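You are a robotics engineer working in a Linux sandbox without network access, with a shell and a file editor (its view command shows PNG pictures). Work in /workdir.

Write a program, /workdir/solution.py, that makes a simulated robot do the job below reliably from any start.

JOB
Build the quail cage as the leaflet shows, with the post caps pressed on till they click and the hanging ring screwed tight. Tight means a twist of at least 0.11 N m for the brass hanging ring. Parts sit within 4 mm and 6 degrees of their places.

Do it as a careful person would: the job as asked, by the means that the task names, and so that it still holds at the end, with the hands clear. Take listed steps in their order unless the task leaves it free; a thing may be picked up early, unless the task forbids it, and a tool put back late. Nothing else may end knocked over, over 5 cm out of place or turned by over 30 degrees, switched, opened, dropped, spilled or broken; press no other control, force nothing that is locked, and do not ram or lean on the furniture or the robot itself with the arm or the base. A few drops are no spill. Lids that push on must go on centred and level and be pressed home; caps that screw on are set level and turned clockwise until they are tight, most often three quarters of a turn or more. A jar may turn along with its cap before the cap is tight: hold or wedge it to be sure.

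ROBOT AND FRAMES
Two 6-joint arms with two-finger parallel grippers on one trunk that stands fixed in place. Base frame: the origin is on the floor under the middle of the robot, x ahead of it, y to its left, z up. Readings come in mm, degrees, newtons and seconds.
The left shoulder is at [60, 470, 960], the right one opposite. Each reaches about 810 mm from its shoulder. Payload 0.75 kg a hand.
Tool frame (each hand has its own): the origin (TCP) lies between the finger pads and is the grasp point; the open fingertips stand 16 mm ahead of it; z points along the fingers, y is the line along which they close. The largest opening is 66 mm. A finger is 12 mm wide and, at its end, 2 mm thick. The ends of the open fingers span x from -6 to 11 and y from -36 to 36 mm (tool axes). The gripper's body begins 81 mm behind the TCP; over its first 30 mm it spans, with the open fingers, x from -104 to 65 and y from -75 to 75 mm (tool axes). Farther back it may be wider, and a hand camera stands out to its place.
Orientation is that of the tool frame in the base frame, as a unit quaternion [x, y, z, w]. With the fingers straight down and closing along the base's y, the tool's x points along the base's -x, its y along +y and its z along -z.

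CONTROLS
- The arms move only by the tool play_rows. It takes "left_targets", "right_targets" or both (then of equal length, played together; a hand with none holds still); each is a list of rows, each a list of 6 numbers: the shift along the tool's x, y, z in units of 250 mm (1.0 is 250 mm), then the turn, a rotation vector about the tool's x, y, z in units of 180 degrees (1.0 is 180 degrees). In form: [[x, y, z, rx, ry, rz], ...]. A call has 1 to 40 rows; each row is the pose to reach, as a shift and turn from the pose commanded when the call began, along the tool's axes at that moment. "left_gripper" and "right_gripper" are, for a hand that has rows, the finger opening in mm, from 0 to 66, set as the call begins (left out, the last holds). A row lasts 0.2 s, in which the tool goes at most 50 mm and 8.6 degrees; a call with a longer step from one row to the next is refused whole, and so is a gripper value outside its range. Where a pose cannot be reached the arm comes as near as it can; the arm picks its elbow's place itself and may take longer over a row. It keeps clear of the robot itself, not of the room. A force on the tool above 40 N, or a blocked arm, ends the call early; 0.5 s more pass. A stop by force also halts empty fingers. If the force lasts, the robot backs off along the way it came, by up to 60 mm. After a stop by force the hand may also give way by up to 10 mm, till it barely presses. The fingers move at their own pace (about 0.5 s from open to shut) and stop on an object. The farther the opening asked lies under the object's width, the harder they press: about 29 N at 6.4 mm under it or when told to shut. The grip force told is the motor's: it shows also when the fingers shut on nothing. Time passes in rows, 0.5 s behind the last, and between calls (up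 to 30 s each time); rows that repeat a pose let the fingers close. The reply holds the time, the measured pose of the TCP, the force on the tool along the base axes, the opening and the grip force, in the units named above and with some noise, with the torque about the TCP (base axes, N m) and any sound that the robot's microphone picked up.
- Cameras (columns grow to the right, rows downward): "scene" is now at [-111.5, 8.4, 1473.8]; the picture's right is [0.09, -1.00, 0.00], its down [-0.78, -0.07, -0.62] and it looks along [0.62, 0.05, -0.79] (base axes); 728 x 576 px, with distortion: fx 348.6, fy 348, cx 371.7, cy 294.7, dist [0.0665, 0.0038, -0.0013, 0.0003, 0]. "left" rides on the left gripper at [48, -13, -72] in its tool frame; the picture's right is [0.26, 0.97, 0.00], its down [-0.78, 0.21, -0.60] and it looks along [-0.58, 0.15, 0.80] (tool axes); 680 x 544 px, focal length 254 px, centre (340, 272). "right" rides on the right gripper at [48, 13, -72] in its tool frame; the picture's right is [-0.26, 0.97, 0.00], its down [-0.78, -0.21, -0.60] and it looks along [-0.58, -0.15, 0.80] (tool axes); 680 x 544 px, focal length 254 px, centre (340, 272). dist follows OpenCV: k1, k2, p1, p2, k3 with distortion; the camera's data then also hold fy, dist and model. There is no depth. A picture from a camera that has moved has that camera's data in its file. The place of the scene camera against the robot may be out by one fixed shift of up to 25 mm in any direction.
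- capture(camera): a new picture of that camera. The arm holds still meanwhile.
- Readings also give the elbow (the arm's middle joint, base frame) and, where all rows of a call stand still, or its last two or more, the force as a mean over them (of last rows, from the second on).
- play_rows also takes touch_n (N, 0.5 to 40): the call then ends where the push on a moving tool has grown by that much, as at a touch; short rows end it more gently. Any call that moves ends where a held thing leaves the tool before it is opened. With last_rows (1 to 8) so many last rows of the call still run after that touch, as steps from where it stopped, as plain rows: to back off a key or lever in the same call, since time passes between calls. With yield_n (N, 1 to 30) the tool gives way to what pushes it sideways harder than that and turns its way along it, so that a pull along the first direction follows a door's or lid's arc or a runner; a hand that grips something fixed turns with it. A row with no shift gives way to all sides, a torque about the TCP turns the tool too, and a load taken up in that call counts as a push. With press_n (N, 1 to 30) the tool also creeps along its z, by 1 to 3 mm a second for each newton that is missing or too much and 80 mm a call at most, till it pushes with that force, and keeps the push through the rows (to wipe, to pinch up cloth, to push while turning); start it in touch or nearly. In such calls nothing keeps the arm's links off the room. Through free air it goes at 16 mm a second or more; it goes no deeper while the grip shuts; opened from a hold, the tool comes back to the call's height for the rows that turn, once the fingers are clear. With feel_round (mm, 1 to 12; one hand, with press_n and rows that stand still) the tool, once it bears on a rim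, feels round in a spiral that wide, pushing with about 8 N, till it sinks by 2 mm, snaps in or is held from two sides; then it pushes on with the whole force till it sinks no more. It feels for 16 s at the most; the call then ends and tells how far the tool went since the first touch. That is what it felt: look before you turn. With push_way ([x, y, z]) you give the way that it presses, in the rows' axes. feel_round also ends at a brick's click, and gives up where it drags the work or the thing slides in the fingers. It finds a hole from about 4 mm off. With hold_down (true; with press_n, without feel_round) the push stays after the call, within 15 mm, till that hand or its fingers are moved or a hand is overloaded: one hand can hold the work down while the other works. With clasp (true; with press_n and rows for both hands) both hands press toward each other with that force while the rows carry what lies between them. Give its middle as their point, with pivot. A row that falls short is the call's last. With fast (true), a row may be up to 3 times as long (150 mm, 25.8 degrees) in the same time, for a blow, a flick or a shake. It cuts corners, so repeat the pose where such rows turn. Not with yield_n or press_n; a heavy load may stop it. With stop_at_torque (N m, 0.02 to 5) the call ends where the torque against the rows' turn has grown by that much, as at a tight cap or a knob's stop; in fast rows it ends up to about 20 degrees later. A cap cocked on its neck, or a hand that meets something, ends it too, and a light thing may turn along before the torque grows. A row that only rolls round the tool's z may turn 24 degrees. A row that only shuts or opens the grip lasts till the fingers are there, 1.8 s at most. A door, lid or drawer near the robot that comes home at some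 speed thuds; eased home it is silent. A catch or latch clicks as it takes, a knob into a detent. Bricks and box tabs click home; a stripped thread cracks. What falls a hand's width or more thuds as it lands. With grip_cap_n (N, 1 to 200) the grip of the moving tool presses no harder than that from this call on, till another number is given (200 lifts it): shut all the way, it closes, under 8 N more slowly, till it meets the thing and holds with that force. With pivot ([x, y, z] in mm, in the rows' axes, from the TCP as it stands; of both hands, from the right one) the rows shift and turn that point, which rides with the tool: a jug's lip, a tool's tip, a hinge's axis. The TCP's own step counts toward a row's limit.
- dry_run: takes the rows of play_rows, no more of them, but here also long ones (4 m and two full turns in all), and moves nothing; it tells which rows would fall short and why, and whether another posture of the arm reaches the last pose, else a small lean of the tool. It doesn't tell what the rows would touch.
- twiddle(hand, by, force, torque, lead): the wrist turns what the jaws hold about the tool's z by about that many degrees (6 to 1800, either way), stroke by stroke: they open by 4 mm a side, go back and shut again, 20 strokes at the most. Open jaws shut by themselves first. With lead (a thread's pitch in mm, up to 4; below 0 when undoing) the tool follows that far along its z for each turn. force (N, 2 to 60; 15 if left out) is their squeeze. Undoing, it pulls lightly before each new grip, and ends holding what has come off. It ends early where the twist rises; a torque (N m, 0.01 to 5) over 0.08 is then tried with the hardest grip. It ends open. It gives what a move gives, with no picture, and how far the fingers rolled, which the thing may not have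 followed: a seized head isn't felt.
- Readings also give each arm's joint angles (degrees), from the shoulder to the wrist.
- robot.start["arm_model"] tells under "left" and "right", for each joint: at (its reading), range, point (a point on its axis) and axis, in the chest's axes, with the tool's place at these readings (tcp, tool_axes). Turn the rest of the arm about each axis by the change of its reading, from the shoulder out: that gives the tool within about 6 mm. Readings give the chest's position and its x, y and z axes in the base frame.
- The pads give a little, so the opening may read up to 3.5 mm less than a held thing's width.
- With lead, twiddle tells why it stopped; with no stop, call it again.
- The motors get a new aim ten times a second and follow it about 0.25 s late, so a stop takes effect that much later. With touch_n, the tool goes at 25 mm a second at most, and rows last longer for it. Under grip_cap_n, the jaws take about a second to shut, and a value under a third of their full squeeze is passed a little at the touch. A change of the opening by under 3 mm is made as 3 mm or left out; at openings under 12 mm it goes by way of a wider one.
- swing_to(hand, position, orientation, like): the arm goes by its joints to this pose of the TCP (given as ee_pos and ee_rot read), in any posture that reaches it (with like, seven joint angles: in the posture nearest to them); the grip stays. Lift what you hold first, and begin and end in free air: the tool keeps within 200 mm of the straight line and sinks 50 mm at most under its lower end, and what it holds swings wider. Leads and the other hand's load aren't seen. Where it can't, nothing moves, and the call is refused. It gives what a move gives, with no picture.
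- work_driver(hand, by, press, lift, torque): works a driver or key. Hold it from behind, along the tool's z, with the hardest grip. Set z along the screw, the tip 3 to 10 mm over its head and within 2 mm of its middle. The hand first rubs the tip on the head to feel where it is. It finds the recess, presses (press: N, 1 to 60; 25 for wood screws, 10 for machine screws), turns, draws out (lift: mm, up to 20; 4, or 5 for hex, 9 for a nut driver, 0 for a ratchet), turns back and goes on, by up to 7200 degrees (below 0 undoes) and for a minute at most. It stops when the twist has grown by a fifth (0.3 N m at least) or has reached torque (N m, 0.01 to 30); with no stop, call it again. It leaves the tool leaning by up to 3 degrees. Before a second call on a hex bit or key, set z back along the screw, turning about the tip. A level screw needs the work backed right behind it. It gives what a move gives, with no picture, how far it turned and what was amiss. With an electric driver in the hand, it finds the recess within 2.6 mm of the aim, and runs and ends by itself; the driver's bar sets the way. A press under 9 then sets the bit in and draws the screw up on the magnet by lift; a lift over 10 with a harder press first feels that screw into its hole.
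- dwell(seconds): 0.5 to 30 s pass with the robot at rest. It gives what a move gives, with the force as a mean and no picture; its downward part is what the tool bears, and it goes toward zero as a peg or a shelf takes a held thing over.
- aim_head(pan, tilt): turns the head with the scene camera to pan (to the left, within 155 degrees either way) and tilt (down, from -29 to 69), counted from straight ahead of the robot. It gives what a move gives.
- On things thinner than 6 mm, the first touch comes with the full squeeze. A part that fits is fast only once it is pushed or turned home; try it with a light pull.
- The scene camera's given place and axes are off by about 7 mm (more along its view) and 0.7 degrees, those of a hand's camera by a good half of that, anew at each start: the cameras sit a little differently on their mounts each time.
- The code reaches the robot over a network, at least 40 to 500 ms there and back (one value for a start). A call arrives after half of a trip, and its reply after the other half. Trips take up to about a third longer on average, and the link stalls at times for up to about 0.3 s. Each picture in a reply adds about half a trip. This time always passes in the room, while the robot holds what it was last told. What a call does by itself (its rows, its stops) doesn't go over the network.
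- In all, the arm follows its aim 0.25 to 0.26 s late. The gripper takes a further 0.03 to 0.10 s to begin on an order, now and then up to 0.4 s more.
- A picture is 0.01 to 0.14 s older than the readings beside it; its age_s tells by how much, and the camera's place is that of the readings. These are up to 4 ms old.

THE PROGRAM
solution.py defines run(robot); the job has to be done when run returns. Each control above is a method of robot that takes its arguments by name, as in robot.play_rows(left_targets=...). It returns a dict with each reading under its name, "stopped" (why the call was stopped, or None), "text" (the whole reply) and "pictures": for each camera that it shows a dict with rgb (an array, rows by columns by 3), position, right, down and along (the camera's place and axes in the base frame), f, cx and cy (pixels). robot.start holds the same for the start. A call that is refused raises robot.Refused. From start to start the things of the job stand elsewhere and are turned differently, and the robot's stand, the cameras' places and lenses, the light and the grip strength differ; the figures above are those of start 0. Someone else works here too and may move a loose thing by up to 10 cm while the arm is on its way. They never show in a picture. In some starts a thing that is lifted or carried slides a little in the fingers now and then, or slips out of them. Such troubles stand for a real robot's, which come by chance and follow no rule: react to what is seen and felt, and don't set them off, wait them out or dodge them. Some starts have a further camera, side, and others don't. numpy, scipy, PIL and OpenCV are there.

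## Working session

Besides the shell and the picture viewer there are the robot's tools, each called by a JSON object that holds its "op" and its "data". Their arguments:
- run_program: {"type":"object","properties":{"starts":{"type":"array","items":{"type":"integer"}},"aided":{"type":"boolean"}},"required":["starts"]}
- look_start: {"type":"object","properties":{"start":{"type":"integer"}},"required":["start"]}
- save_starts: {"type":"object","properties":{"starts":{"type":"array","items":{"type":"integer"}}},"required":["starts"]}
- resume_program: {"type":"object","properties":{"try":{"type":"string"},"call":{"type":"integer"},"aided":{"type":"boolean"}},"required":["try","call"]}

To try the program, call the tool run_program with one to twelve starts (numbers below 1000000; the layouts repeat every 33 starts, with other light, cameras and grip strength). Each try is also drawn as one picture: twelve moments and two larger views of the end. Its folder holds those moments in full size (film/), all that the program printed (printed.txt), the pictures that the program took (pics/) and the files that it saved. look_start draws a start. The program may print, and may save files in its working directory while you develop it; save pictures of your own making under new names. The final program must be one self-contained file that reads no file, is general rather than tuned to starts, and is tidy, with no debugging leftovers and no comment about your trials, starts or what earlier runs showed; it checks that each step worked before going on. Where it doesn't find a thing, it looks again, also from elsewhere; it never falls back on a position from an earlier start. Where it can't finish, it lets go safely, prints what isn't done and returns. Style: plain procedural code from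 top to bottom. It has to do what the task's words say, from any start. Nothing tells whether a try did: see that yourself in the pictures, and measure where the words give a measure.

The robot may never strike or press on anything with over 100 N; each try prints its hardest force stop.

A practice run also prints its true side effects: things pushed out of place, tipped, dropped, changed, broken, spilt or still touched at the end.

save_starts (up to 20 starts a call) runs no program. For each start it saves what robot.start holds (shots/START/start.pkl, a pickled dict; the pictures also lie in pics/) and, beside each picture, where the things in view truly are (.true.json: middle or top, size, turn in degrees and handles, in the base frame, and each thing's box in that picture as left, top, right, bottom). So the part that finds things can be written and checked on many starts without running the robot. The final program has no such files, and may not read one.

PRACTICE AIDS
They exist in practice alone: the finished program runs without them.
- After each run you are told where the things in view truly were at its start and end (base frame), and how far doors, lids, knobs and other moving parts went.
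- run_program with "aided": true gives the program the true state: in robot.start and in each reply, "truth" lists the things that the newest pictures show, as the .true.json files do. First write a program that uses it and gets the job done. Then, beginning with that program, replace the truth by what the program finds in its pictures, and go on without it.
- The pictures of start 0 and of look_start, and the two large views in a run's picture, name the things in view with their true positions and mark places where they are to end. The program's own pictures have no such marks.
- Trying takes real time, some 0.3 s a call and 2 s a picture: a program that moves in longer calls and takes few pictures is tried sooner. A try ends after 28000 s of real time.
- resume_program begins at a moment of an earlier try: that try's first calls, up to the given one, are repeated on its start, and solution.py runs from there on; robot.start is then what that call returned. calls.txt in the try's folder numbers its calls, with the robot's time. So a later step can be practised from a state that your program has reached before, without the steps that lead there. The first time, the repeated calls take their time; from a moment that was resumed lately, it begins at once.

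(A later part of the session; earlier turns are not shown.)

View /workdir/v/a.png

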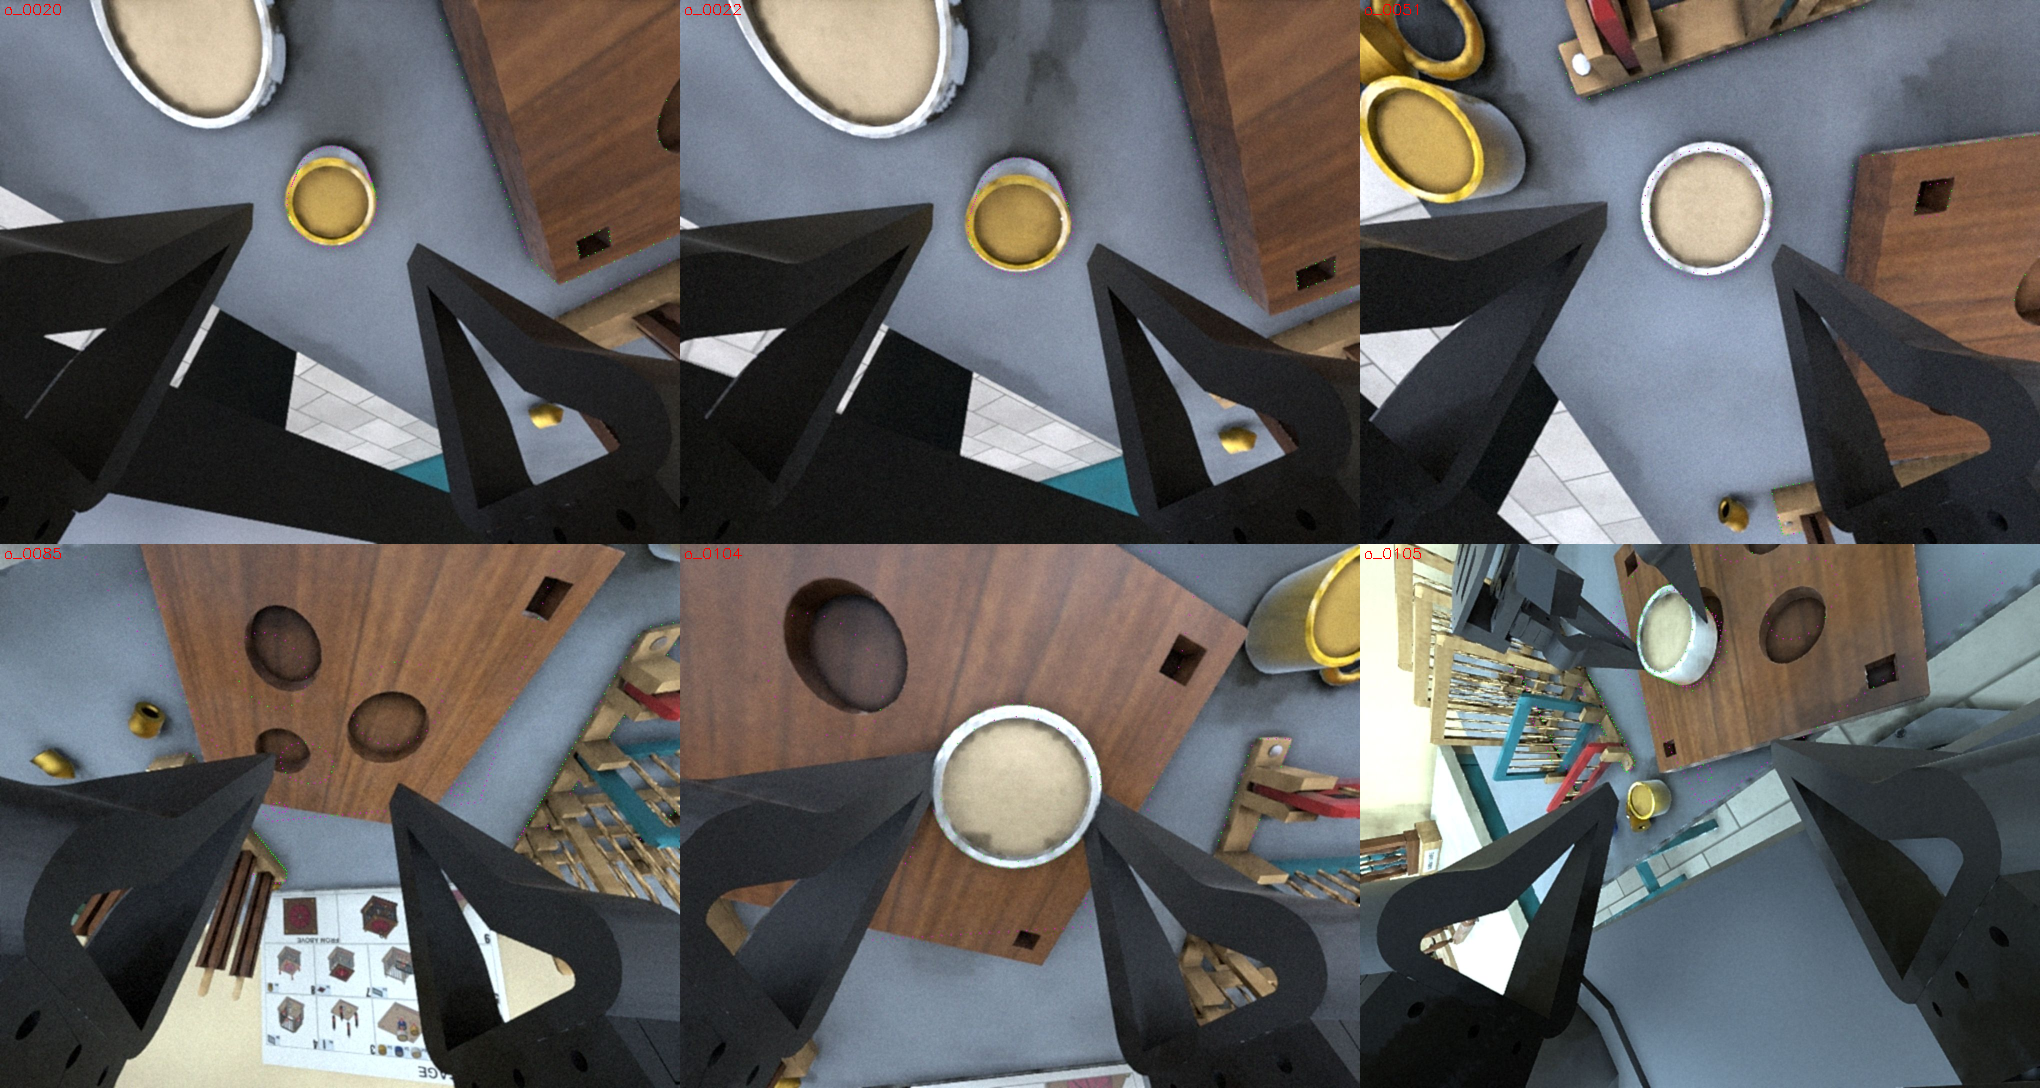

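```bash
cd /workdir; ls; wc -l src/*.py dev/*.py; ls runs/008_start0; ls runs/008_start0/pics | head -50
```

```text
__pycache__
build.sh
dev
mont.py
pics
runs
shots
show.py
solution.py
src
start0
v
   144 src/a_arm.py
   131 src/b_parts.py
   378 src/c_see.py
   265 src/d_move.py
    92 src/e_look.py
   203 src/g_handle.py
   121 src/h_job.py
    18 src/z_run.py
    95 dev/base0.py
     5 dev/dog.py
    12 dev/e1.py
    13 dev/e2.py
    29 dev/e3.py
    26 dev/e4.py
    38 dev/fake.py
    61 dev/hook.py
     9 dev/k2.py
    23 dev/kin.py
    13 dev/lagfit.py
    19 dev/m1.py
    15 dev/m2.py
    10 dev/m3.py
    23 dev/m4.py
    22 dev/m5.py
    37 dev/m6.py
     5 dev/m7.py
    35 dev/m8.py
    14 dev/m9.py
    43 dev/off.py
     6 dev/r1.py
    23 dev/t1.py
    11 dev/tru.py
    52 dev/v0.py
  1991 total
calls.txt
ck_140.pkl
ck_16.pkl
ck_49.pkl
ck_73.pkl
ck_85.pkl
film
film.png
log.pkl
o_0004.jpg
o_0006.jpg
o_0009.jpg
o_0011.jpg
o_0013.jpg
o_0016.jpg
o_0020.jpg
o_0022.jpg
o_0034.jpg
o_0040.jpg
o_0048.jpg
o_0049.jpg
o_0051.jpg
o_0053.jpg
o_0072.jpg
o_0073.jpg
o_0076.jpg
o_0085.jpg
o_0088.jpg
o_0090.jpg
o_0101.jpg
o_0102.jpg
o_0104.jpg
o_0105.jpg
o_0114.jpg
o_0115.jpg
o_0123.jpg
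o_0124.jpg
o_0131.jpg
o_0132.jpg
o_0139.jpg
o_0140.jpg
pics
printed.txt
solution.py
st_102.pkl
st_105.pkl
st_11.pkl
st_115.pkl
st_124.pkl
st_13.pkl
st_132.pkl
st_140.pkl
st_16.pkl
st_20.pkl
st_22.pkl
st_34.pkl
st_4.pkl
st_40.pkl
st_49.pkl
st_51.pkl
st_53.pkl
st_6.pkl
st_73.pkl
st_76.pkl
st_85.pkl
st_88.pkl
st_9.pkl
st_90.pkl
000_left.json
000_left.png
000_right.json
000_right.png
000_scene.json
000_scene.png
005_left.json
005_left.png
007_left.json
007_left.png
011_left.json
011_left.png
014_right.json
014_right.png
016_right.json
016_right.png
020_right.json
020_right.png
026_left.json
026_left.png
028_left.json
028_left.png
043_left.json
043_left.png
050_left.json
050_left.png
060_left.json
060_left.png
061_right.json
061_right.png
064_left.json
064_left.png
066_left.json
066_left.png
090_left.json
090_left.png
091_right.json
091_right.png
095_left.json
095_left.png
105_left.json
105_left.png
109_left.json
109_left.png
111_left.json
111_left.png
124_left.json
124_left.png
125_right.json
125_right.png
```

```bash
cd /workdir; cat src/a_arm.py src/b_parts.py
```

```text
"""Builds the quail cage of the leaflet with two soft arms.

One Kalman filter holds the errors of the arms and cameras and the pose of every part. It is fed with
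the parts' edges as found in the pictures. Units: mm, degrees, newtons; a pose is a 4 x 4 matrix.
"""
from types import SimpleNamespace

import cv2
import numpy as np

cv2.setNumThreads(1)
inv = np.linalg.inv
norm = np.linalg.norm
W = SimpleNamespace()  # all that is known about the robot and the table; filled in by begin()

# ---------------------------------------------------------------- poses

UP = np.array([0.0, 0.0, 1.0])


def turn(vector):
    """Rotation matrix of a rotation vector in degrees."""
    return cv2.Rodrigues(np.radians(np.array(vector, float)))[0]


def turn_of(R):
    """Rotation vector, in degrees, of a rotation matrix."""
    skew = np.array([R[2, 1] - R[1, 2], R[0, 2] - R[2, 0], R[1, 0] - R[0, 1]]) / 2
    size, cos = norm(skew), (np.trace(R) - 1) / 2
    if size < 1e-4 and cos < 0:
        return np.degrees(cv2.Rodrigues(np.array(R))[0].ravel())
    return skew * np.degrees(np.arctan2(size, cos)) / max(size, 1e-12)


def pose(place=(0, 0, 0), R=None):
    M = np.eye(4)
    M[:3, 3] = place
    if R is not None:
        M[:3, :3] = R
    return M


def flat(x, y, z, yaw=0.0):
    return pose([x, y, z], turn([0, 0, yaw]))


def yaw_of(M, axis=0):
    return np.degrees(np.arctan2(M[1, axis], M[0, axis]))


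def wrap(angle, period=360.0):
    return (angle + period / 2) % period - period / 2


def carry(M, points):
    return np.asarray(points, float) @ M[:3, :3].T + M[:3, 3]


def lifted(M, height):
    return pose([0, 0, height]) @ M


def between(A, B, share):
    return pose(A[:3, 3] + share * (B - A)[:3, 3], turn(share * turn_of(B[:3, :3] @ A[:3, :3].T)) @ A[:3, :3])


def unit(v):
    return v / np.maximum(norm(v, axis=-1, keepdims=True), 1e-9)


def cross(a, b):
    return a[..., [1, 2, 0]] * b[..., [2, 0, 1]] - a[..., [2, 0, 1]] * b[..., [1, 2, 0]]


def pointing(yaw, tilt, roll=0.0):
    """Tool axes: fingers down, swung up by tilt towards the direction yaw, then rolled."""
    return turn([0, 0, yaw]) @ turn([0, 180 - tilt, 0]) @ turn([0, 0, roll])


# ---------------------------------------------------------------- the arms

HANDS = ("left", "right")
OTHER = {"left": "right", "right": "left"}
SENSE = {"left": -1, "right": 1}  # the arms are mirror images
SHOULDER = {"left": np.array([60.0, 470.0, 960.0]), "right": np.array([60.0, -470.0, 960.0])}
UPPER_ARM, FOREARM, WRIST = np.array([60.0, 0.0, 300.0]), 300.0, 199.8
JOINT_LOW = np.array([-120, -70, 24, -165, 12, -171.0])  # clear of the stops and the singular postures
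JOINT_HIGH = np.array([120, 66, 165, 165, 120, 171.0])


def links(hand, q):
    """Tool pose, and a point on each joint's axis with the axis itself."""
    s = SENSE[hand]
    R = turn([0, 0, s * q[0]])
    side = R[:, 1]
    elbow = SHOULDER[hand] + R @ turn([0, q[1], 0]) @ UPPER_ARM
    R = R @ turn([0, q[1] + q[2] - 90, 0])
    wrist, along = elbow + FOREARM * R[:, 0], R[:, 0]
    R = R @ turn([s * q[3], 0, 0])
    hinge = R[:, 1]
    R = R @ turn([0, q[4] + 90, 0]) @ turn([0, 0, s * q[5]])
    points = np.array([SHOULDER[hand], SHOULDER[hand], elbow, wrist, wrist, wrist])
    return pose(wrist + WRIST * R[:, 2], R), points, np.array([s * UP, side, side, s * along, hinge, s * R[:, 2]])


def forward(hand, q):
    return links(hand, q)[0]


def backward(hand, M):
    """Joint angles for a tool pose, with the elbow up and the wrist bent forward; None beyond reach."""
    s, w = SENSE[hand], M[:3, 3] - WRIST * M[:3, 2] - SHOULDER[hand]
    d, upper = norm(w), norm(UPPER_ARM)
    if not 60 < d < upper + FOREARM - 0.1:
        return None
    azimuth, rise = np.degrees([np.arctan2(w[1], w[0]), np.arcsin(w[2] / d)])
    a = np.degrees(np.arccos((upper ** 2 + d * d - FOREARM ** 2) / (2 * upper * d)))
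    b = np.degrees(np.arccos((FOREARM ** 2 + d * d - upper ** 2) / (2 * FOREARM * d)))
    lean = 90 - rise - a - np.degrees(np.arctan2(UPPER_ARM[0], UPPER_ARM[2]))
    R = (turn([0, 0, azimuth]) @ turn([0, b - rise, 0])).T @ M[:3, :3]
    roll, bend, spin = np.degrees([np.arctan2(R[1, 2], -R[2, 2]), np.arccos(np.clip(R[0, 2], -1, 1)),
                                   np.arctan2(R[0, 1], -R[0, 0])])
    return np.array([s * azimuth, lean, b - rise + 90 - lean, s * roll, bend, s * spin])


def weight_on(hand, q):
    """Torque of the arm's own weight about each joint, in N m."""
    tool, points, axes = links(hand, q)
    middles = np.array([0.3 * points[1] + 0.7 * points[2], 0.4 * points[2] + 0.6 * points[3],
                        carry(tool, [-8, 0, -105])])
    pulls = np.array([[1, 1, 1], [1, 1, 1], [0, 1, 1], [0, 0, 1], [0, 0, 1], [0, 0, 1]]) * [7.8, 7.3, 7.1]
    return (cross(pulls @ middles - pulls.sum(1)[:, None] * points, -UP) * axes).sum(1) / 1000


def twists(points, axes):
    """Twists (speed at the origin, spin) of turns by one degree about the given axes, as columns."""
    return np.radians(np.hstack([cross(points, axes), axes])).T


def speeds(twist, point):
    """How a point moves under each column of twist."""
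    return twist[:3] + cross(twist[3:].T, np.asarray(point, float)).T


# ---------------------------------------------------------------- shapes of the parts

TABLE = 733.0
COLOURS = dict(table=(120, 130, 145), walnut=(108, 75, 58), ebony=(64, 46, 37), beech=(165, 138, 102),
               rack=(125, 104, 78), brass=(160, 122, 42), red=(145, 52, 55), teal=(48, 108, 120),
               crimson=(120, 52, 68), yellow=(175, 152, 62), blue=(60, 82, 160), white=(190, 197, 208),
               sand=(195, 178, 150), grit=(135, 138, 148), hole=(45, 32, 25), paper=(175, 180, 190),
               metal=(55, 57, 68))
FLOOR, WELL_DEPTH = 30.0, 12.0
WELLS = {"dish": (0.0, 34.0, 28.6), "blue": (36.0, -40.0, 21.6), "yellow": (-36.0, -40.0, 21.6)}  # x, y, radius
CUP_RADIUS = {"dish": 28.0, "blue": 21.0, "yellow": 21.0}
CORNER, TENON, POST_TOP, PEG_TOP = 85.0, 14.0, 140.0, 163.0  # a post's heights count from the top of its tenon
PANEL_HEIGHT = {"wall": 139.0, "gate": 46.0, "door": 92.0}
ROOF_PLATE, KNOB_TOP, STUD_TOP = 8.0, 72.0, 84.0
CAP_OUTLINE = [(9.7, 0), (9.7, 13), (10.8, 16.5), (9.3, 22), (0.8, 31.5)]  # radius, height
BARREL, EYE_MIDDLE, EYE, WIRE = (11.0, 20.0), 35.0, 14.0, 3.2
QUARTERS = [np.array([x, y, 0.0]) for x, y in ((1, 1), (-1, 1), (-1, -1), (1, -1))]
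POST_SLOTS = [flat(395 + 65 * k, -180, 20) for k in range(4)]  # on the racks, whose frame lies on the table
PANEL_SLOTS = [flat(360 + 60 * k, 260, 6, 90) for k in range(5)]


def edge_rows(points, along, out, one, two, colour, beyond=None):
    """Edge samples: place, direction, way out, the two faces' normals, colour inside, colour outside or 0."""
    columns = (points, along, out, one, two, COLOURS[colour], COLOURS[beyond] if beyond else (0, 0, 0))
    return np.hstack([np.broadcast_to(np.asarray(c, float), np.shape(points)) for c in columns])


def spaced(length, step):
    count = max(2, int(length / step))
    return ((np.arange(count) + 0.5) / count - 0.5) * (length - min(2.0, 0.2 * length))


def box_edges(middle, size, colour, step=6.0):
    rows, axes = [], np.eye(3)
    for k in range(3):
        for a, b, _ in QUARTERS:
            one, two = a * axes[k - 1], b * axes[k - 2]
            points = middle + (one + two) * size / 2 + spaced(size[k], step)[:, None] * axes[k]
            rows.append(edge_rows(points, axes[k], one + two, one, two, colour))
    return np.vstack(rows)


def spokes(count, phase=0.0):
    a = (np.arange(count) + phase) * 2 * np.pi / count
    return np.stack([np.cos(a), np.sin(a), 0 * a], 1)


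def circle_edges(middle, radius, colour, beyond, count=24):
    out = spokes(count)
    return edge_rows(middle + radius * out, cross(UP, out), out, UP, -UP, colour, beyond)


def lathe_edges(outline, colour, step=2.5):
    """Edges of a turned body whose outline is given as (radius, height) from the bottom up."""
    outline = np.array([(0, outline[0][1]), *outline, (0, outline[-1][1])], float)
    slopes = unit(np.diff(outline, axis=0))
    rows, out = [], spokes(48)
    for k in range(1, len(outline) - 1):
        rim = spokes(int(np.clip(3 * outline[k, 0], 6, 48)))
        one, two = (dz * rim - dr * UP for dr, dz in slopes[k - 1:k + 1])
        rows.append(edge_rows(outline[k, 0] * rim + outline[k, 1] * UP, cross(UP, rim), one + two, one, two, colour))
    for k in range(1, len(outline) - 2):
        dr, dz = slopes[k]
        one, two = (dz * spokes(48, phase) - dr * UP for phase in (-0.5, 0.5))
        for t in spaced(norm(outline[k + 1] - outline[k]), step):
            r, z = (outline[k] + outline[k + 1]) / 2 + t * slopes[k]
            rows.append(edge_rows(r * out + z * UP, dr * out + dz * UP, one + two, one, two, colour))
    return np.vstack(rows)


def eye_edges():
    rows, across = [], np.array([0.0, 1.0, 0.0])
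    for out in spokes(28)[:, [0, 2, 1]]:
        if out[2] > -0.8:
            normal, one, two = (spokes(16, phase)[:, :2] @ [out, across] for phase in (0, -0.5, 0.5))
            rows.append(edge_rows(EYE_MIDDLE * UP + EYE * out + WIRE * normal, cross(out, across), normal, one, two,
                                  "brass"))
    return np.vstack(rows)


def shape(boxes=(), lathes=(), marks=(), plain=(), drums=(), bars=()):
    """A shape from boxes (middle, size, colour), turned bodies (outline, colour) and further edges. Of plain
    boxes and drums no edges are looked for, and bars are boxes that can be seen through. The shape's solids are
    rows of middle, half size, roundness, opacity and colour."""
    solids = [[*m, *np.divide(s, 2), 0, opaque, *COLOURS[c]]
              for some, opaque in ((boxes, 1), (plain, 1), (bars, 0)) for m, s, c in some]
    for outline, colour in [*lathes, *drums]:
        radius, low, high = max(r for r, _ in outline), outline[0][1], outline[-1][1]
        solids.append([0, 0, (low + high) / 2, radius, radius, (high - low) / 2, 1, 1, *COLOURS[colour]])
    rows = [box_edges(np.array(m, float), np.array(s, float), c) for m, s, c in boxes]
    rows += [lathe_edges(*body) for body in lathes] + list(marks)
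    return SimpleNamespace(solids=np.array(solids), edges=np.vstack(rows + [np.zeros((0, 21))]))


def make_shapes():
    shapes = {}
    marks = [circle_edges([x, y, 0], r, "hole", "walnut") for x, y, r in WELLS.values()]
    for corner in QUARTERS:
        for out in spokes(4):
            points = CORNER * corner + 7.1 * out + spaced(12, 3.5)[:, None] * cross(UP, out)
            marks.append(edge_rows(points, cross(UP, out), out, UP, -UP, "hole", "walnut"))
    shapes["floor"] = shape([((0, 0, -FLOOR / 2), (210, 210, FLOOR), "walnut")], marks=marks)
    for name, colour, filling in (("dish", "white", "sand"), ("blue", "blue", "grit"), ("yellow", "yellow", None)):
        r = CUP_RADIUS[name]
        rim = [circle_edges(32 * UP, r - 3, filling, colour)] if filling else []
        shapes[name] = shape(lathes=[([(r, 0), (r, 32)], colour)], marks=rim)
    shapes["post"] = shape([((0, 0, POST_TOP / 2), (22, 22, POST_TOP), "ebony")],
                           [([(4.8, POST_TOP), (4.8, PEG_TOP - 3.5), (2.5, PEG_TOP)], "beech")],
                           plain=[((0, 0, -TENON / 2), (13, 13, TENON), "beech")])
    for name, colour in (("wall", "beech"), ("gate", "red"), ("door", "teal")):
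        h = PANEL_HEIGHT[name]
        shapes[name] = shape([((0, 0, z), (156, 6, 12), colour) for z in (6, h - 6)]
                             + [((x, 0, h / 2), (12, 6, h - 24), colour) for x in (-72, 72)],
                             bars=[((0, 0, h / 2), (132, 3, h - 24), "beech")])
    shapes["roof"] = shape([((0, 0, ROOF_PLATE / 2), (200, 200, ROOF_PLATE), "walnut")],
                           [([(12.5, 48), (12.5, KNOB_TOP)], "walnut"), ([(2.7, KNOB_TOP), (2.7, STUD_TOP)], "brass")],
                           [circle_edges(CORNER * c + ROOF_PLATE * UP, 5.5, "hole", "walnut", 12) for c in QUARTERS],
                           drums=[([(r, ROOF_PLATE), (r, z)], "crimson") for r, z in ((67, 22), (54, 36), (36, 47))])
    shapes["cap"] = shape(lathes=[(CAP_OUTLINE, "brass")])
    shapes["ring"] = shape(lathes=[([(BARREL[0], 0), BARREL], "brass")], marks=[eye_edges()],
                           bars=[((0, 0, EYE_MIDDLE), (2 * (EYE + WIRE), 2 * WIRE, 2 * (EYE + WIRE)), "brass")])
    blocks = [((slot[0, 3] + x, 260 + y, 20), (6, 18, 28), "rack") for slot in PANEL_SLOTS for x in (-7, 7)
              for y in (-70, 70)]
    shapes["racks"] = shape([((492.5, -180, 10), (255, 40, 20), "rack")]
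                            + [((480, 260 + y, 3), (300, 18, 6), "rack") for y in (-70, 70)], plain=blocks)
    shapes["leaflet"] = shape(plain=[((10, 0, 142), (20, 430, 284), "paper")])
    shapes["trunk"] = shape(plain=[((0, 0, 790), (370, 1200, 100), "metal")]
                            + [((40, y, 870), (200, 170, 140), "metal") for y in (-470, 470)])
    return shapes
```

```bash
cd /workdir; cat src/c_see.py
```

```text
# ---------------------------------------------------------------- the filter

JOINT_OFFSET = np.array([0.8, 0.8, 0.8, 2.2, 2.2, 2.0])  # standard deviations before anything is seen
JOINT_FLEX = np.array([0.0, 0.1, 0.2, 0.5, 0.5, 0.0])  # degrees for each N m
JOINT_PLAY = np.array([0.06, 0.09, 0.1, 0.2, 0.2, 0.2])  # what changes from one posture to the next


def new_block(spread):
    """Appends unknowns with these standard deviations to the filter and returns their slice."""
    block = slice(len(W.x), len(W.x) + len(spread))
    W.x = np.r_[W.x, np.zeros(len(spread))]
    W.P = np.pad(W.P, (0, len(spread)))
    W.P[block, block] = np.diag(np.square(spread))
    return block


def put(name, parent, local, spread, kind=None):
    """Notes that a body lies at this pose on its parent: a body, a hand or None, the room."""
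    if name not in W.bodies:
        W.bodies[name] = SimpleNamespace(block=new_block(spread), kind=kind)
    body = W.bodies[name]
    body.parent, body.local = parent, local
    W.x[body.block] = W.P[body.block, :] = W.P[:, body.block] = 0
    loosen(name, spread)


def loosen(name, spread):
    block = W.bodies[name].block
    W.P[block, block] += np.diag(np.square(spread))


def joint_error(hand, q):
    arm = W.arm[hand]
    return W.x[arm.offset] + W.x[arm.flex] * weight_on(hand, q) + W.x[arm.play]


def angles(hand):
    """The true joint angles, as far as they are known."""
    return W.arm[hand].q + joint_error(hand, W.arm[hand].q)


def locate(name):
    """True pose of a body, hand or camera, and its twist for a unit change of each unknown."""
    J = np.zeros((6, len(W.x)))
    if name is None:
        return np.eye(4), J
    if name in HANDS:
        arm = W.arm[name]
        tool, points, axes = links(name, angles(name))
        J[:, arm.offset] = J[:, arm.play] = twists(points, axes)
        J[:, arm.flex] = J[:, arm.offset] * weight_on(name, arm.q)
        return tool, J
    body, M = W.bodies[name], where(name)
    parent, J = locate(body.parent)
    J[:, body.block] = np.hstack([np.vstack([parent[:3, :3], np.zeros((3, 3))]), twists(M[:3, 3], parent[:3, :3].T)])
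    return M, J


def where(name):
    if name is None:
        return np.eye(4)
    if name in HANDS:
        return forward(name, angles(name))
    body = W.bodies[name]
    change = W.x[body.block]
    return where(body.parent) @ pose(body.local[:3, 3] + change[:3], turn(change[3:]) @ body.local[:3, :3])


def note_joints(hand, q):
    """Takes in new joint angles; the farther the arm went, the less is known of its play."""
    arm = W.arm[hand]
    kept = np.exp(-np.abs(q - arm.q).sum() / 60)
    W.x[arm.play] *= kept
    W.P[arm.play, :] *= kept
    W.P[:, arm.play] *= kept
    W.P[arm.play, arm.play] += np.diag(JOINT_PLAY ** 2 * (1 - kept ** 2))
    arm.q = q


# ---------------------------------------------------------------- pictures and rays

FINGER_HULLS = ([(-1, 0, 16), (6.4, 0, 16), (8.7, 2, 16), (-3, 2, 16), (-27, 7, -56), (-16, 32, -56),
                 (21, 32, -50), (30, 6, -50)],
                [(x, y, z) for y in (4, 38) for x, z in ((26, -36), (35, -42), (35, -54), (27, -75), (-27, -75),
                                                         (-27, -50))])
FINGER_EDGES = (((6.4, 0.03, 16), (-1, 0.03, 16), (0, -1, 1)), ((-1, 0.03, 16), (-17.6, 4.66, -30), (-1, -1, 0)),
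                ((8.66, 2.04, 16), (13.9, 13.53, -10), (1, 1, 0)))  # from, to, way out; y counts from the pad


def camera_pose(data):
    u, _, vt = np.linalg.svd(np.array([data["right"], data["down"], data["along"]]).T)
    return pose(data["position"], u @ vt)


def project(pic, C, points):
    local = (points - C[:3, 3]) @ C[:3, :3]
    return local[..., :2] / np.maximum(local[..., 2:], 1.0) * pic.f + pic.centre


def back_project(pic, C, pixels, height):
    rays = np.c_[(np.reshape(pixels, (-1, 2)) - pic.centre) / pic.f, np.ones(np.size(pixels) // 2)] @ C[:3, :3].T
    return C[:3, 3] + rays * (height - C[2, 3]) / np.minimum(rays[:, 2:], -1e-3)


def lens_of(camera, data):
    """A picture without its pixels."""
    return SimpleNamespace(camera=camera, eye=camera + " eye", f=data["f"], size=np.array(data["rgb"].shape[1::-1]),
                           centre=np.array([data["cx"], data["cy"]]) - 0.5, hidden=None, slopes={})


def finger_mask(pic):
    mask = np.zeros(pic.size[::-1], np.uint8)
    if pic.camera in HANDS:
        mount, half = inv(where(pic.camera)) @ where(pic.eye), W.arm[pic.camera].opening / 2
        for hull in FINGER_HULLS:
            for side in (-1, 1):
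                u = project(pic, mount, (np.array(hull) + [0, half, 0]) * [1, side, 1])
                cv2.fillConvexPoly(mask, cv2.convexHull(np.clip(u, -4000, 4000).astype(np.int32)), 1)
    return cv2.dilate(mask, np.ones((7, 7), np.uint8)) > 0


def develop(camera, data):
    """Makes a picture free of distortion and colour cast, with the table as the reference colour."""
    pic = lens_of(camera, data)
    rgb = np.ascontiguousarray(data["rgb"])
    if "dist" in data:
        K = np.array([[pic.f, 0, pic.centre[0]], [0, data.get("fy", pic.f), pic.centre[1]], [0, 0, 1]])
        ideal = K.copy()
        ideal[1, 1] = pic.f
        maps = cv2.initUndistortRectifyMap(K, np.array(data["dist"]), None, ideal, tuple(pic.size), cv2.CV_32FC1)
        rgb = cv2.remap(rgb, *maps, cv2.INTER_CUBIC, borderMode=cv2.BORDER_REPLICATE)
    pic.hidden = finger_mask(pic)
    grid = np.stack(np.meshgrid(*(np.arange(4, n, 10) for n in pic.size)), -1).reshape(-1, 2)
    C = where(pic.eye)
    spots = back_project(pic, C, grid, TABLE)
    on_table = (spots[:, 0] > 270) & (spots[:, 0] < 700) & (np.abs(spots[:, 1] - 50) < 520)
    on_table &= ~pic.hidden[grid[:, 1], grid[:, 0]]
    grid, spots = grid[on_table], spots[on_table]
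    grid = grid[np.isinf(first_hits(C[:3, 3], spots, solids(), arm_balls_seen(camera))[0])]
    if len(grid) > 60:
        W.gain[camera] = COLOURS["table"] / np.maximum(np.median(rgb[grid[:, 1], grid[:, 0]], axis=0), 10)
    pic.rgb = rgb.astype(np.float32) * W.gain[camera].astype(np.float32)
    return pic


def solids(without="", moved=None):
    """The solids in the room but for a body and what rides on it; moved gives other poses for some bodies."""
    rows, axes, owners = [], [], []
    for name, body in W.bodies.items():
        if body.kind and without not in family_line(name):
            M, own = (moved[name] if name in (moved or ()) else where(name)), W.shapes[body.kind].solids
            rows.append(np.c_[carry(M, own[:, :3]), own[:, 3:]])
            axes.append(np.broadcast_to(M[:3, :3], (len(own), 3, 3)))
            owners += [name] * len(own)
    rows = np.vstack(rows)
    return SimpleNamespace(middle=rows[:, :3], axes=np.vstack(axes), half=rows[:, 3:6], round=rows[:, 6] > 0,
                           opaque=rows[:, 7] > 0, colour=rows[:, 8:], owner=np.array(owners))


def first_hits(eye, points, world, balls, skip=None):
    """Distance along each ray from the eye through a point to the first solid, and that solid's colour.
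    The arms' balls are black. The round solids of the body skip are passed through."""
    rays = unit(points - eye)
    reach, colour = np.full(len(rays), np.inf), np.tile(np.array(COLOURS["table"], float), (len(rays), 1))
    towards = world.middle - eye
    miss = (towards ** 2).sum(1) - np.maximum(rays @ towards.T, 0) ** 2
    ray, k = np.nonzero((miss < (world.half ** 2).sum(1)) & world.opaque & ~(world.round & (world.owner == skip)))
    start = -np.einsum("ki,kij->kj", towards[k], world.axes[k])
    way = np.einsum("ki,kij->kj", rays[ray], world.axes[k]) + 1e-9
    ends = np.stack([(-world.half[k] - start) / way, (world.half[k] - start) / way])
    enter, leave = ends.min(0), ends.max(0)
    a, b = (way[:, :2] ** 2).sum(1), (way * start)[:, :2].sum(1)
    root = np.sqrt(np.maximum(b * b - a * ((start[:, :2] ** 2).sum(1) - world.half[k, 0] ** 2), 0))
    enter = np.maximum(enter.max(1), np.where(world.round[k], (-b - root) / a, 0))
    leave = np.minimum(leave.min(1), np.where(world.round[k], (-b + root) / a, np.inf))
    order = np.nonzero(enter < leave)[0]
    order = order[np.argsort(-enter[order])]
    reach[ray[order]], colour[ray[order]] = enter[order], world.colour[k[order]]
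    if len(balls):
        towards = balls[:, :3] - eye
        along = rays @ towards.T
        nearest = np.where((along > 0) & ((towards ** 2).sum(1) - along ** 2 < balls[:, 3] ** 2), along, np.inf).min(1)
        colour[nearest < reach] = 0
        reach = np.minimum(reach, nearest)
    return reach, colour


def inside(pic, u, border=4):
    ok = (u > border).all(-1) & (u < pic.size - 1 - border).all(-1)
    if pic.hidden is not None:
        k = np.clip(u, 0, pic.size - 1).astype(int)
        ok &= ~pic.hidden[k[..., 1], k[..., 0]]
    return ok


def edge_view(pic, C, points, along, out):
    """Pixels of edge samples, their outward normals in the picture, and how they move with the points."""
    u = project(pic, C, points)
    local = (points - C[:3, 3]) @ C[:3, :3]
    depth = np.maximum(local[:, 2], 1.0)[:, None, None]
    slope = pic.f / depth * (C[:3, :2].T - local[:, :2, None] / depth * C[:3, 2])
    normal = unit(np.einsum("nij,nj->ni", slope, along))[:, ::-1] * [1, -1]
    normal *= np.where(np.einsum("ni,nij,nj->n", normal, slope, out) < 0, -1, 1)[:, None]
    motion = np.concatenate([slope, cross(points[:, None], slope)], axis=2)
    return SimpleNamespace(u=u, normal=normal, motion=motion, row=np.einsum("ni,nij->nj", normal, motion))


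def visible_edges(pic, C, name, M, world, balls):
    """Those edges of a body at the pose M that should show in the picture, with their colour contrast."""
    edges, eye = W.shapes[W.bodies[name].kind].edges, C[:3, 3]
    sight = carry(inv(M), eye) - edges[:, :3]
    edges = edges[(sight * edges[:, 9:12]).sum(1) * (sight * edges[:, 12:15]).sum(1) < 0]
    points = carry(M, edges[:, :3])
    keep = inside(pic, project(pic, C, points)) & ((points - eye) @ C[:3, 2] > 25)
    edges, points = edges[keep], points[keep]
    along, out = edges[:, 3:6] @ M[:3, :3].T, edges[:, 6:9] @ M[:3, :3].T
    distance, sight = norm(points - eye, axis=1), unit(points - eye)
    aside = unit(cross(along, sight))
    aside *= np.sign((aside * out).sum(1))[:, None]
    painted = edges[:, 18:].any(1)
    nudge = np.where(painted, 0, 1.5 * distance / pic.f)[:, None] * aside
    reach, beyond = first_hits(eye, points + nudge, world, balls, name)
    beyond[painted] = edges[painted, 18:]
    step, shade = beyond - edges[:, 15:18], unit(beyond + edges[:, 15:18])
    weights = step - 0.7 * (step * shade).sum(1)[:, None] * shade
    contrast = (unit(weights) * step).sum(1)
    keep = (reach > distance - 1.5) & beyond.any(1) & (contrast > 12) & (norm(cross(along, sight), axis=1) > 0.15)
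    keep &= ~painted | (-sight @ M[:3, 2] > 0.25)
    view = edge_view(pic, C, points[keep], along[keep], out[keep])
    view.weights, view.contrast = unit(weights[keep]), contrast[keep]
    return view


def finger_edges(pic):
    tool, half, rows = where(pic.camera), W.arm[pic.camera].opening / 2, []
    for start, end, out in np.array(FINGER_EDGES):
        for side in (-1, 1):
            points = start + np.linspace(0.2, 0.8, 10)[:, None] * (end - start) + [0, half, 0]
            rows.append(np.hstack([points, np.tile(np.r_[unit(end - start), out], (10, 1))]) * np.tile([1, side, 1], 3))
    rows = np.vstack(rows)
    view = edge_view(pic, where(pic.eye), carry(tool, rows[:, :3]), rows[:, 3:6] @ tool[:3, :3].T,
                     rows[:, 6:] @ tool[:3, :3].T)
    view.weights, view.contrast = np.full((len(rows), 3), 3 ** -0.5), np.full(len(rows), 150.0)
    return view


# ---------------------------------------------------------------- fitting edges

def edge_scores(pic, view, u, blur):
    """How well (0 to 1) the picture shows the view's edges if they lie at the pixels u[guess, sample]."""
    if blur not in pic.slopes:
        soft = cv2.GaussianBlur(pic.rgb, (0, 0), blur) * (2.5 * np.hypot(blur, 1))
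        pic.slopes[blur] = np.concatenate(np.gradient(soft, axis=(1, 0)), axis=2).reshape(-1, 6)
    k = np.clip(np.rint(u), 0, pic.size - 1).astype(np.int32)
    wanted = (view.normal[:, :, None] * (view.weights / view.contrast[:, None])[:, None]).reshape(-1, 6)
    strength = np.einsum("gnk,nk->gn", pic.slopes[blur][k[..., 1] * pic.size[0] + k[..., 0]], wanted.astype(np.float32))
    return np.clip(strength * 1.6, -0.2, 1)


def thinned(view, count):
    keep = np.unique(np.linspace(0, len(view.u) - 1, count).astype(int))
    return SimpleNamespace(**{key: value[keep] for key, value in vars(view).items()})


def search(pic, view, J):
    """Draws changes of the unknowns from their spread and narrows them down to the one that fits best."""
    view = thinned(view, 90)
    values, vectors = np.linalg.eigh(J @ W.P @ J.T)
    keep = values > 1e-12
    root = vectors[:, keep] * np.sqrt(values[keep])
    motion = view.motion @ root
    sway = np.sqrt((motion ** 2).sum((1, 2)).mean())
    if sway < 1.2:
        return np.zeros(len(W.x))
    guesses = W.dice.normal(size=(int(np.clip(12 * sway ** 2, 150, 2500)), keep.sum())) * 1.3
    guesses[0] = 0
    jitter = np.linalg.cholesky(inv(np.einsum("nik,nil->kl", motion, motion) / len(motion) + 4 * np.eye(keep.sum())))
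    for blur in [b for b in (4, 4, 2, 2, 1, 1) if b <= max(sway / 2, 1)]:
        u = view.u + (guesses @ motion.reshape(-1, keep.sum()).T).reshape(len(guesses), -1, 2)
        merit = edge_scores(pic, view, u, blur).mean(1) - 0.006 * (guesses ** 2).sum(1)
        best = guesses[np.argsort(-merit)[:12]]
        steps = 0.7 * blur * W.dice.normal(size=(360, keep.sum())) @ jitter.T
        guesses = np.vstack([best, np.repeat(best, 30, 0) + steps])
    return W.P @ J.T @ (vectors[:, keep] / np.sqrt(values[keep])) @ best[0]


def edge_offsets(pic, view, window):
    """For each sample, how far out along its normal the edge lies (pixels), and how clearly it shows."""
    s = np.arange(-5, 5.01, 0.5)
    tangent = view.normal[:, ::-1] * [1, -1]
    grid = (view.u[:, None, None] + s[:, None, None] * view.normal[:, None, None]
            + np.array([-1, 0, 1])[:, None] * tangent[:, None, None]).astype(np.float32).reshape(len(view.u), -1, 2)
    colours = cv2.remap(pic.rgb, grid, None, cv2.INTER_CUBIC, borderMode=cv2.BORDER_REPLICATE)
    level = np.einsum("nsk,nk->ns", colours.reshape(len(view.u), len(s), 3, 3).mean(2), view.weights)
    rise, s = level[:, 4:] - level[:, :-4], s[3:-3]
    before, here, after = rise[:, :-2], rise[:, 1:-1], rise[:, 2:]
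    peak = np.where((here >= before) & (here > after), np.minimum(here / view.contrast[:, None], 0.8), 0)
    at = np.arange(len(peak)), (peak * np.exp(-0.5 * (s / window) ** 2)).argmax(1)
    offset = s[at[1]] + 0.25 * (before - after)[at] / np.minimum((before - 2 * here + after)[at], -1e-6)
    clear = np.where((peak[at] > 0.12) & (here[at] > 4), np.minimum(peak[at] / 0.35, 1), 0)
    return np.where(clear > 0, offset, 0), clear


def information(view, weight):
    """Weighted normal equations of a twist. Neighbouring samples err alike, so many count little more than
    some, and the whole outline may be too wide or too narrow."""
    weight = weight / 0.35 ** 2 / (1 + weight.sum() / 40)
    rows = view.row - weight @ view.row / (weight.sum() + 0.25 ** -2)
    return (rows * weight[:, None]).T


def fit(pic, name, least=0.45):
    """Fits a body (or the fingers, for a hand's name) to a picture. Returns the share of its edges that were
    found, or None if too little of it is in view. Below the share least, nothing is changed."""
    prior, balls, share = W.x.copy(), arm_balls_seen(pic.camera), None
    for window in (0, 2.5, 1.5, 1.0):
        (C, JC), (M, JM) = locate(pic.eye), locate(name)
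        J = JM - JC
        view = finger_edges(pic) if name in HANDS else visible_edges(pic, C, name, M, solids(), balls)
        if len(view.u) < 12:
            W.x = prior
            return share and 0.0
        if not window:
            W.x = prior + search(pic, view, J)
            share = 1.0
            continue
        offset, clear = edge_offsets(pic, view, window)
        PJ, done, twist = W.P @ J.T, J @ (W.x - prior), np.zeros(6)
        for _ in range(4):
            miss = offset - view.row @ twist
            gather = information(view, clear / (1 + (miss / (0.6 * window)) ** 2) ** 2)
            H = gather @ view.row
            damp = inv(np.eye(6) + H @ J @ PJ)
            pull = damp @ (gather @ offset + H @ done)
            twist = J @ PJ @ pull - done
        W.x = prior + PJ @ pull
        share = np.mean((clear > 0) & (np.abs(offset - view.row @ twist) < 1.0))
    if share < least or pull @ J @ PJ @ pull > 40:
        W.x = prior
        return min(share, least - 0.01)
    W.P -= PJ @ damp @ H @ PJ.T
    W.P = (W.P + W.P.T) / 2
    return share


def family_line(name):
    """The body and all that it rides on."""
    return [name] + (family_line(W.bodies[name].parent) if name in W.bodies else [])


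# ---------------------------------------------------------------- the arms as balls

HAND_BALLS = np.array([(x, y, -98, 19) for x in (-14, 16) for y in (-58, -29, 0, 29, 58)]
                      + [(48, 0, -97, 18), (-48, 0, -104, 24), (-80, 0, -108, 27), (-55, 0, -140, 30),
                         (0, 0, -130, 33), (0, 0, -165, 33), (0, 0, -200, 38)], float)
FINGER_BALLS = np.array([(0.5, 1.4, 14.4, 1.6), (5, 1.4, 14.4, 1.6), (-1, 3, 9, 3), (6.5, 3, 9, 3), (-2, 5, 2, 4.5),
                         (7.5, 5, 2, 4.5), (-3, 8, -7, 6), (8.5, 8, -7, 6), (-5, 12, -19, 9), (10.5, 12, -19, 9),
                         (-7, 17, -35, 13), (13, 17, -35, 13), (-10, 21, -55, 17), (17, 21, -52, 17),
                         (-8, 22, -74, 18), (12, 22, -74, 18)], float)


def hand_balls(hand, opening):
    """Balls (middle, radius) that cover the hand, in the tool's frame."""
    finger = FINGER_BALLS + [0, opening / 2, 0, 0]
    return np.vstack([finger, finger * [1, -1, 1, 1], HAND_BALLS, [*W.bodies[hand + " eye"].local[:3, 3], 15]])


def arm_balls(hand, q, on_tool):
    tool, points, _ = links(hand, q)
    share = np.linspace(0, 1, 8)[:, None]
    tube = np.vstack([points[1] + share[4:] * (points[2] - points[1]), points[2] + share[1:] * (points[3] - points[2])])
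    return np.vstack([np.c_[carry(tool, on_tool[:, :3]), on_tool[:, 3]], np.c_[tube, np.full(len(tube), 42.0)]])


def arm_balls_seen(camera):
    return np.vstack([arm_balls(h, angles(h), hand_balls(h, W.arm[h].opening)) for h in HANDS if h != camera])
```

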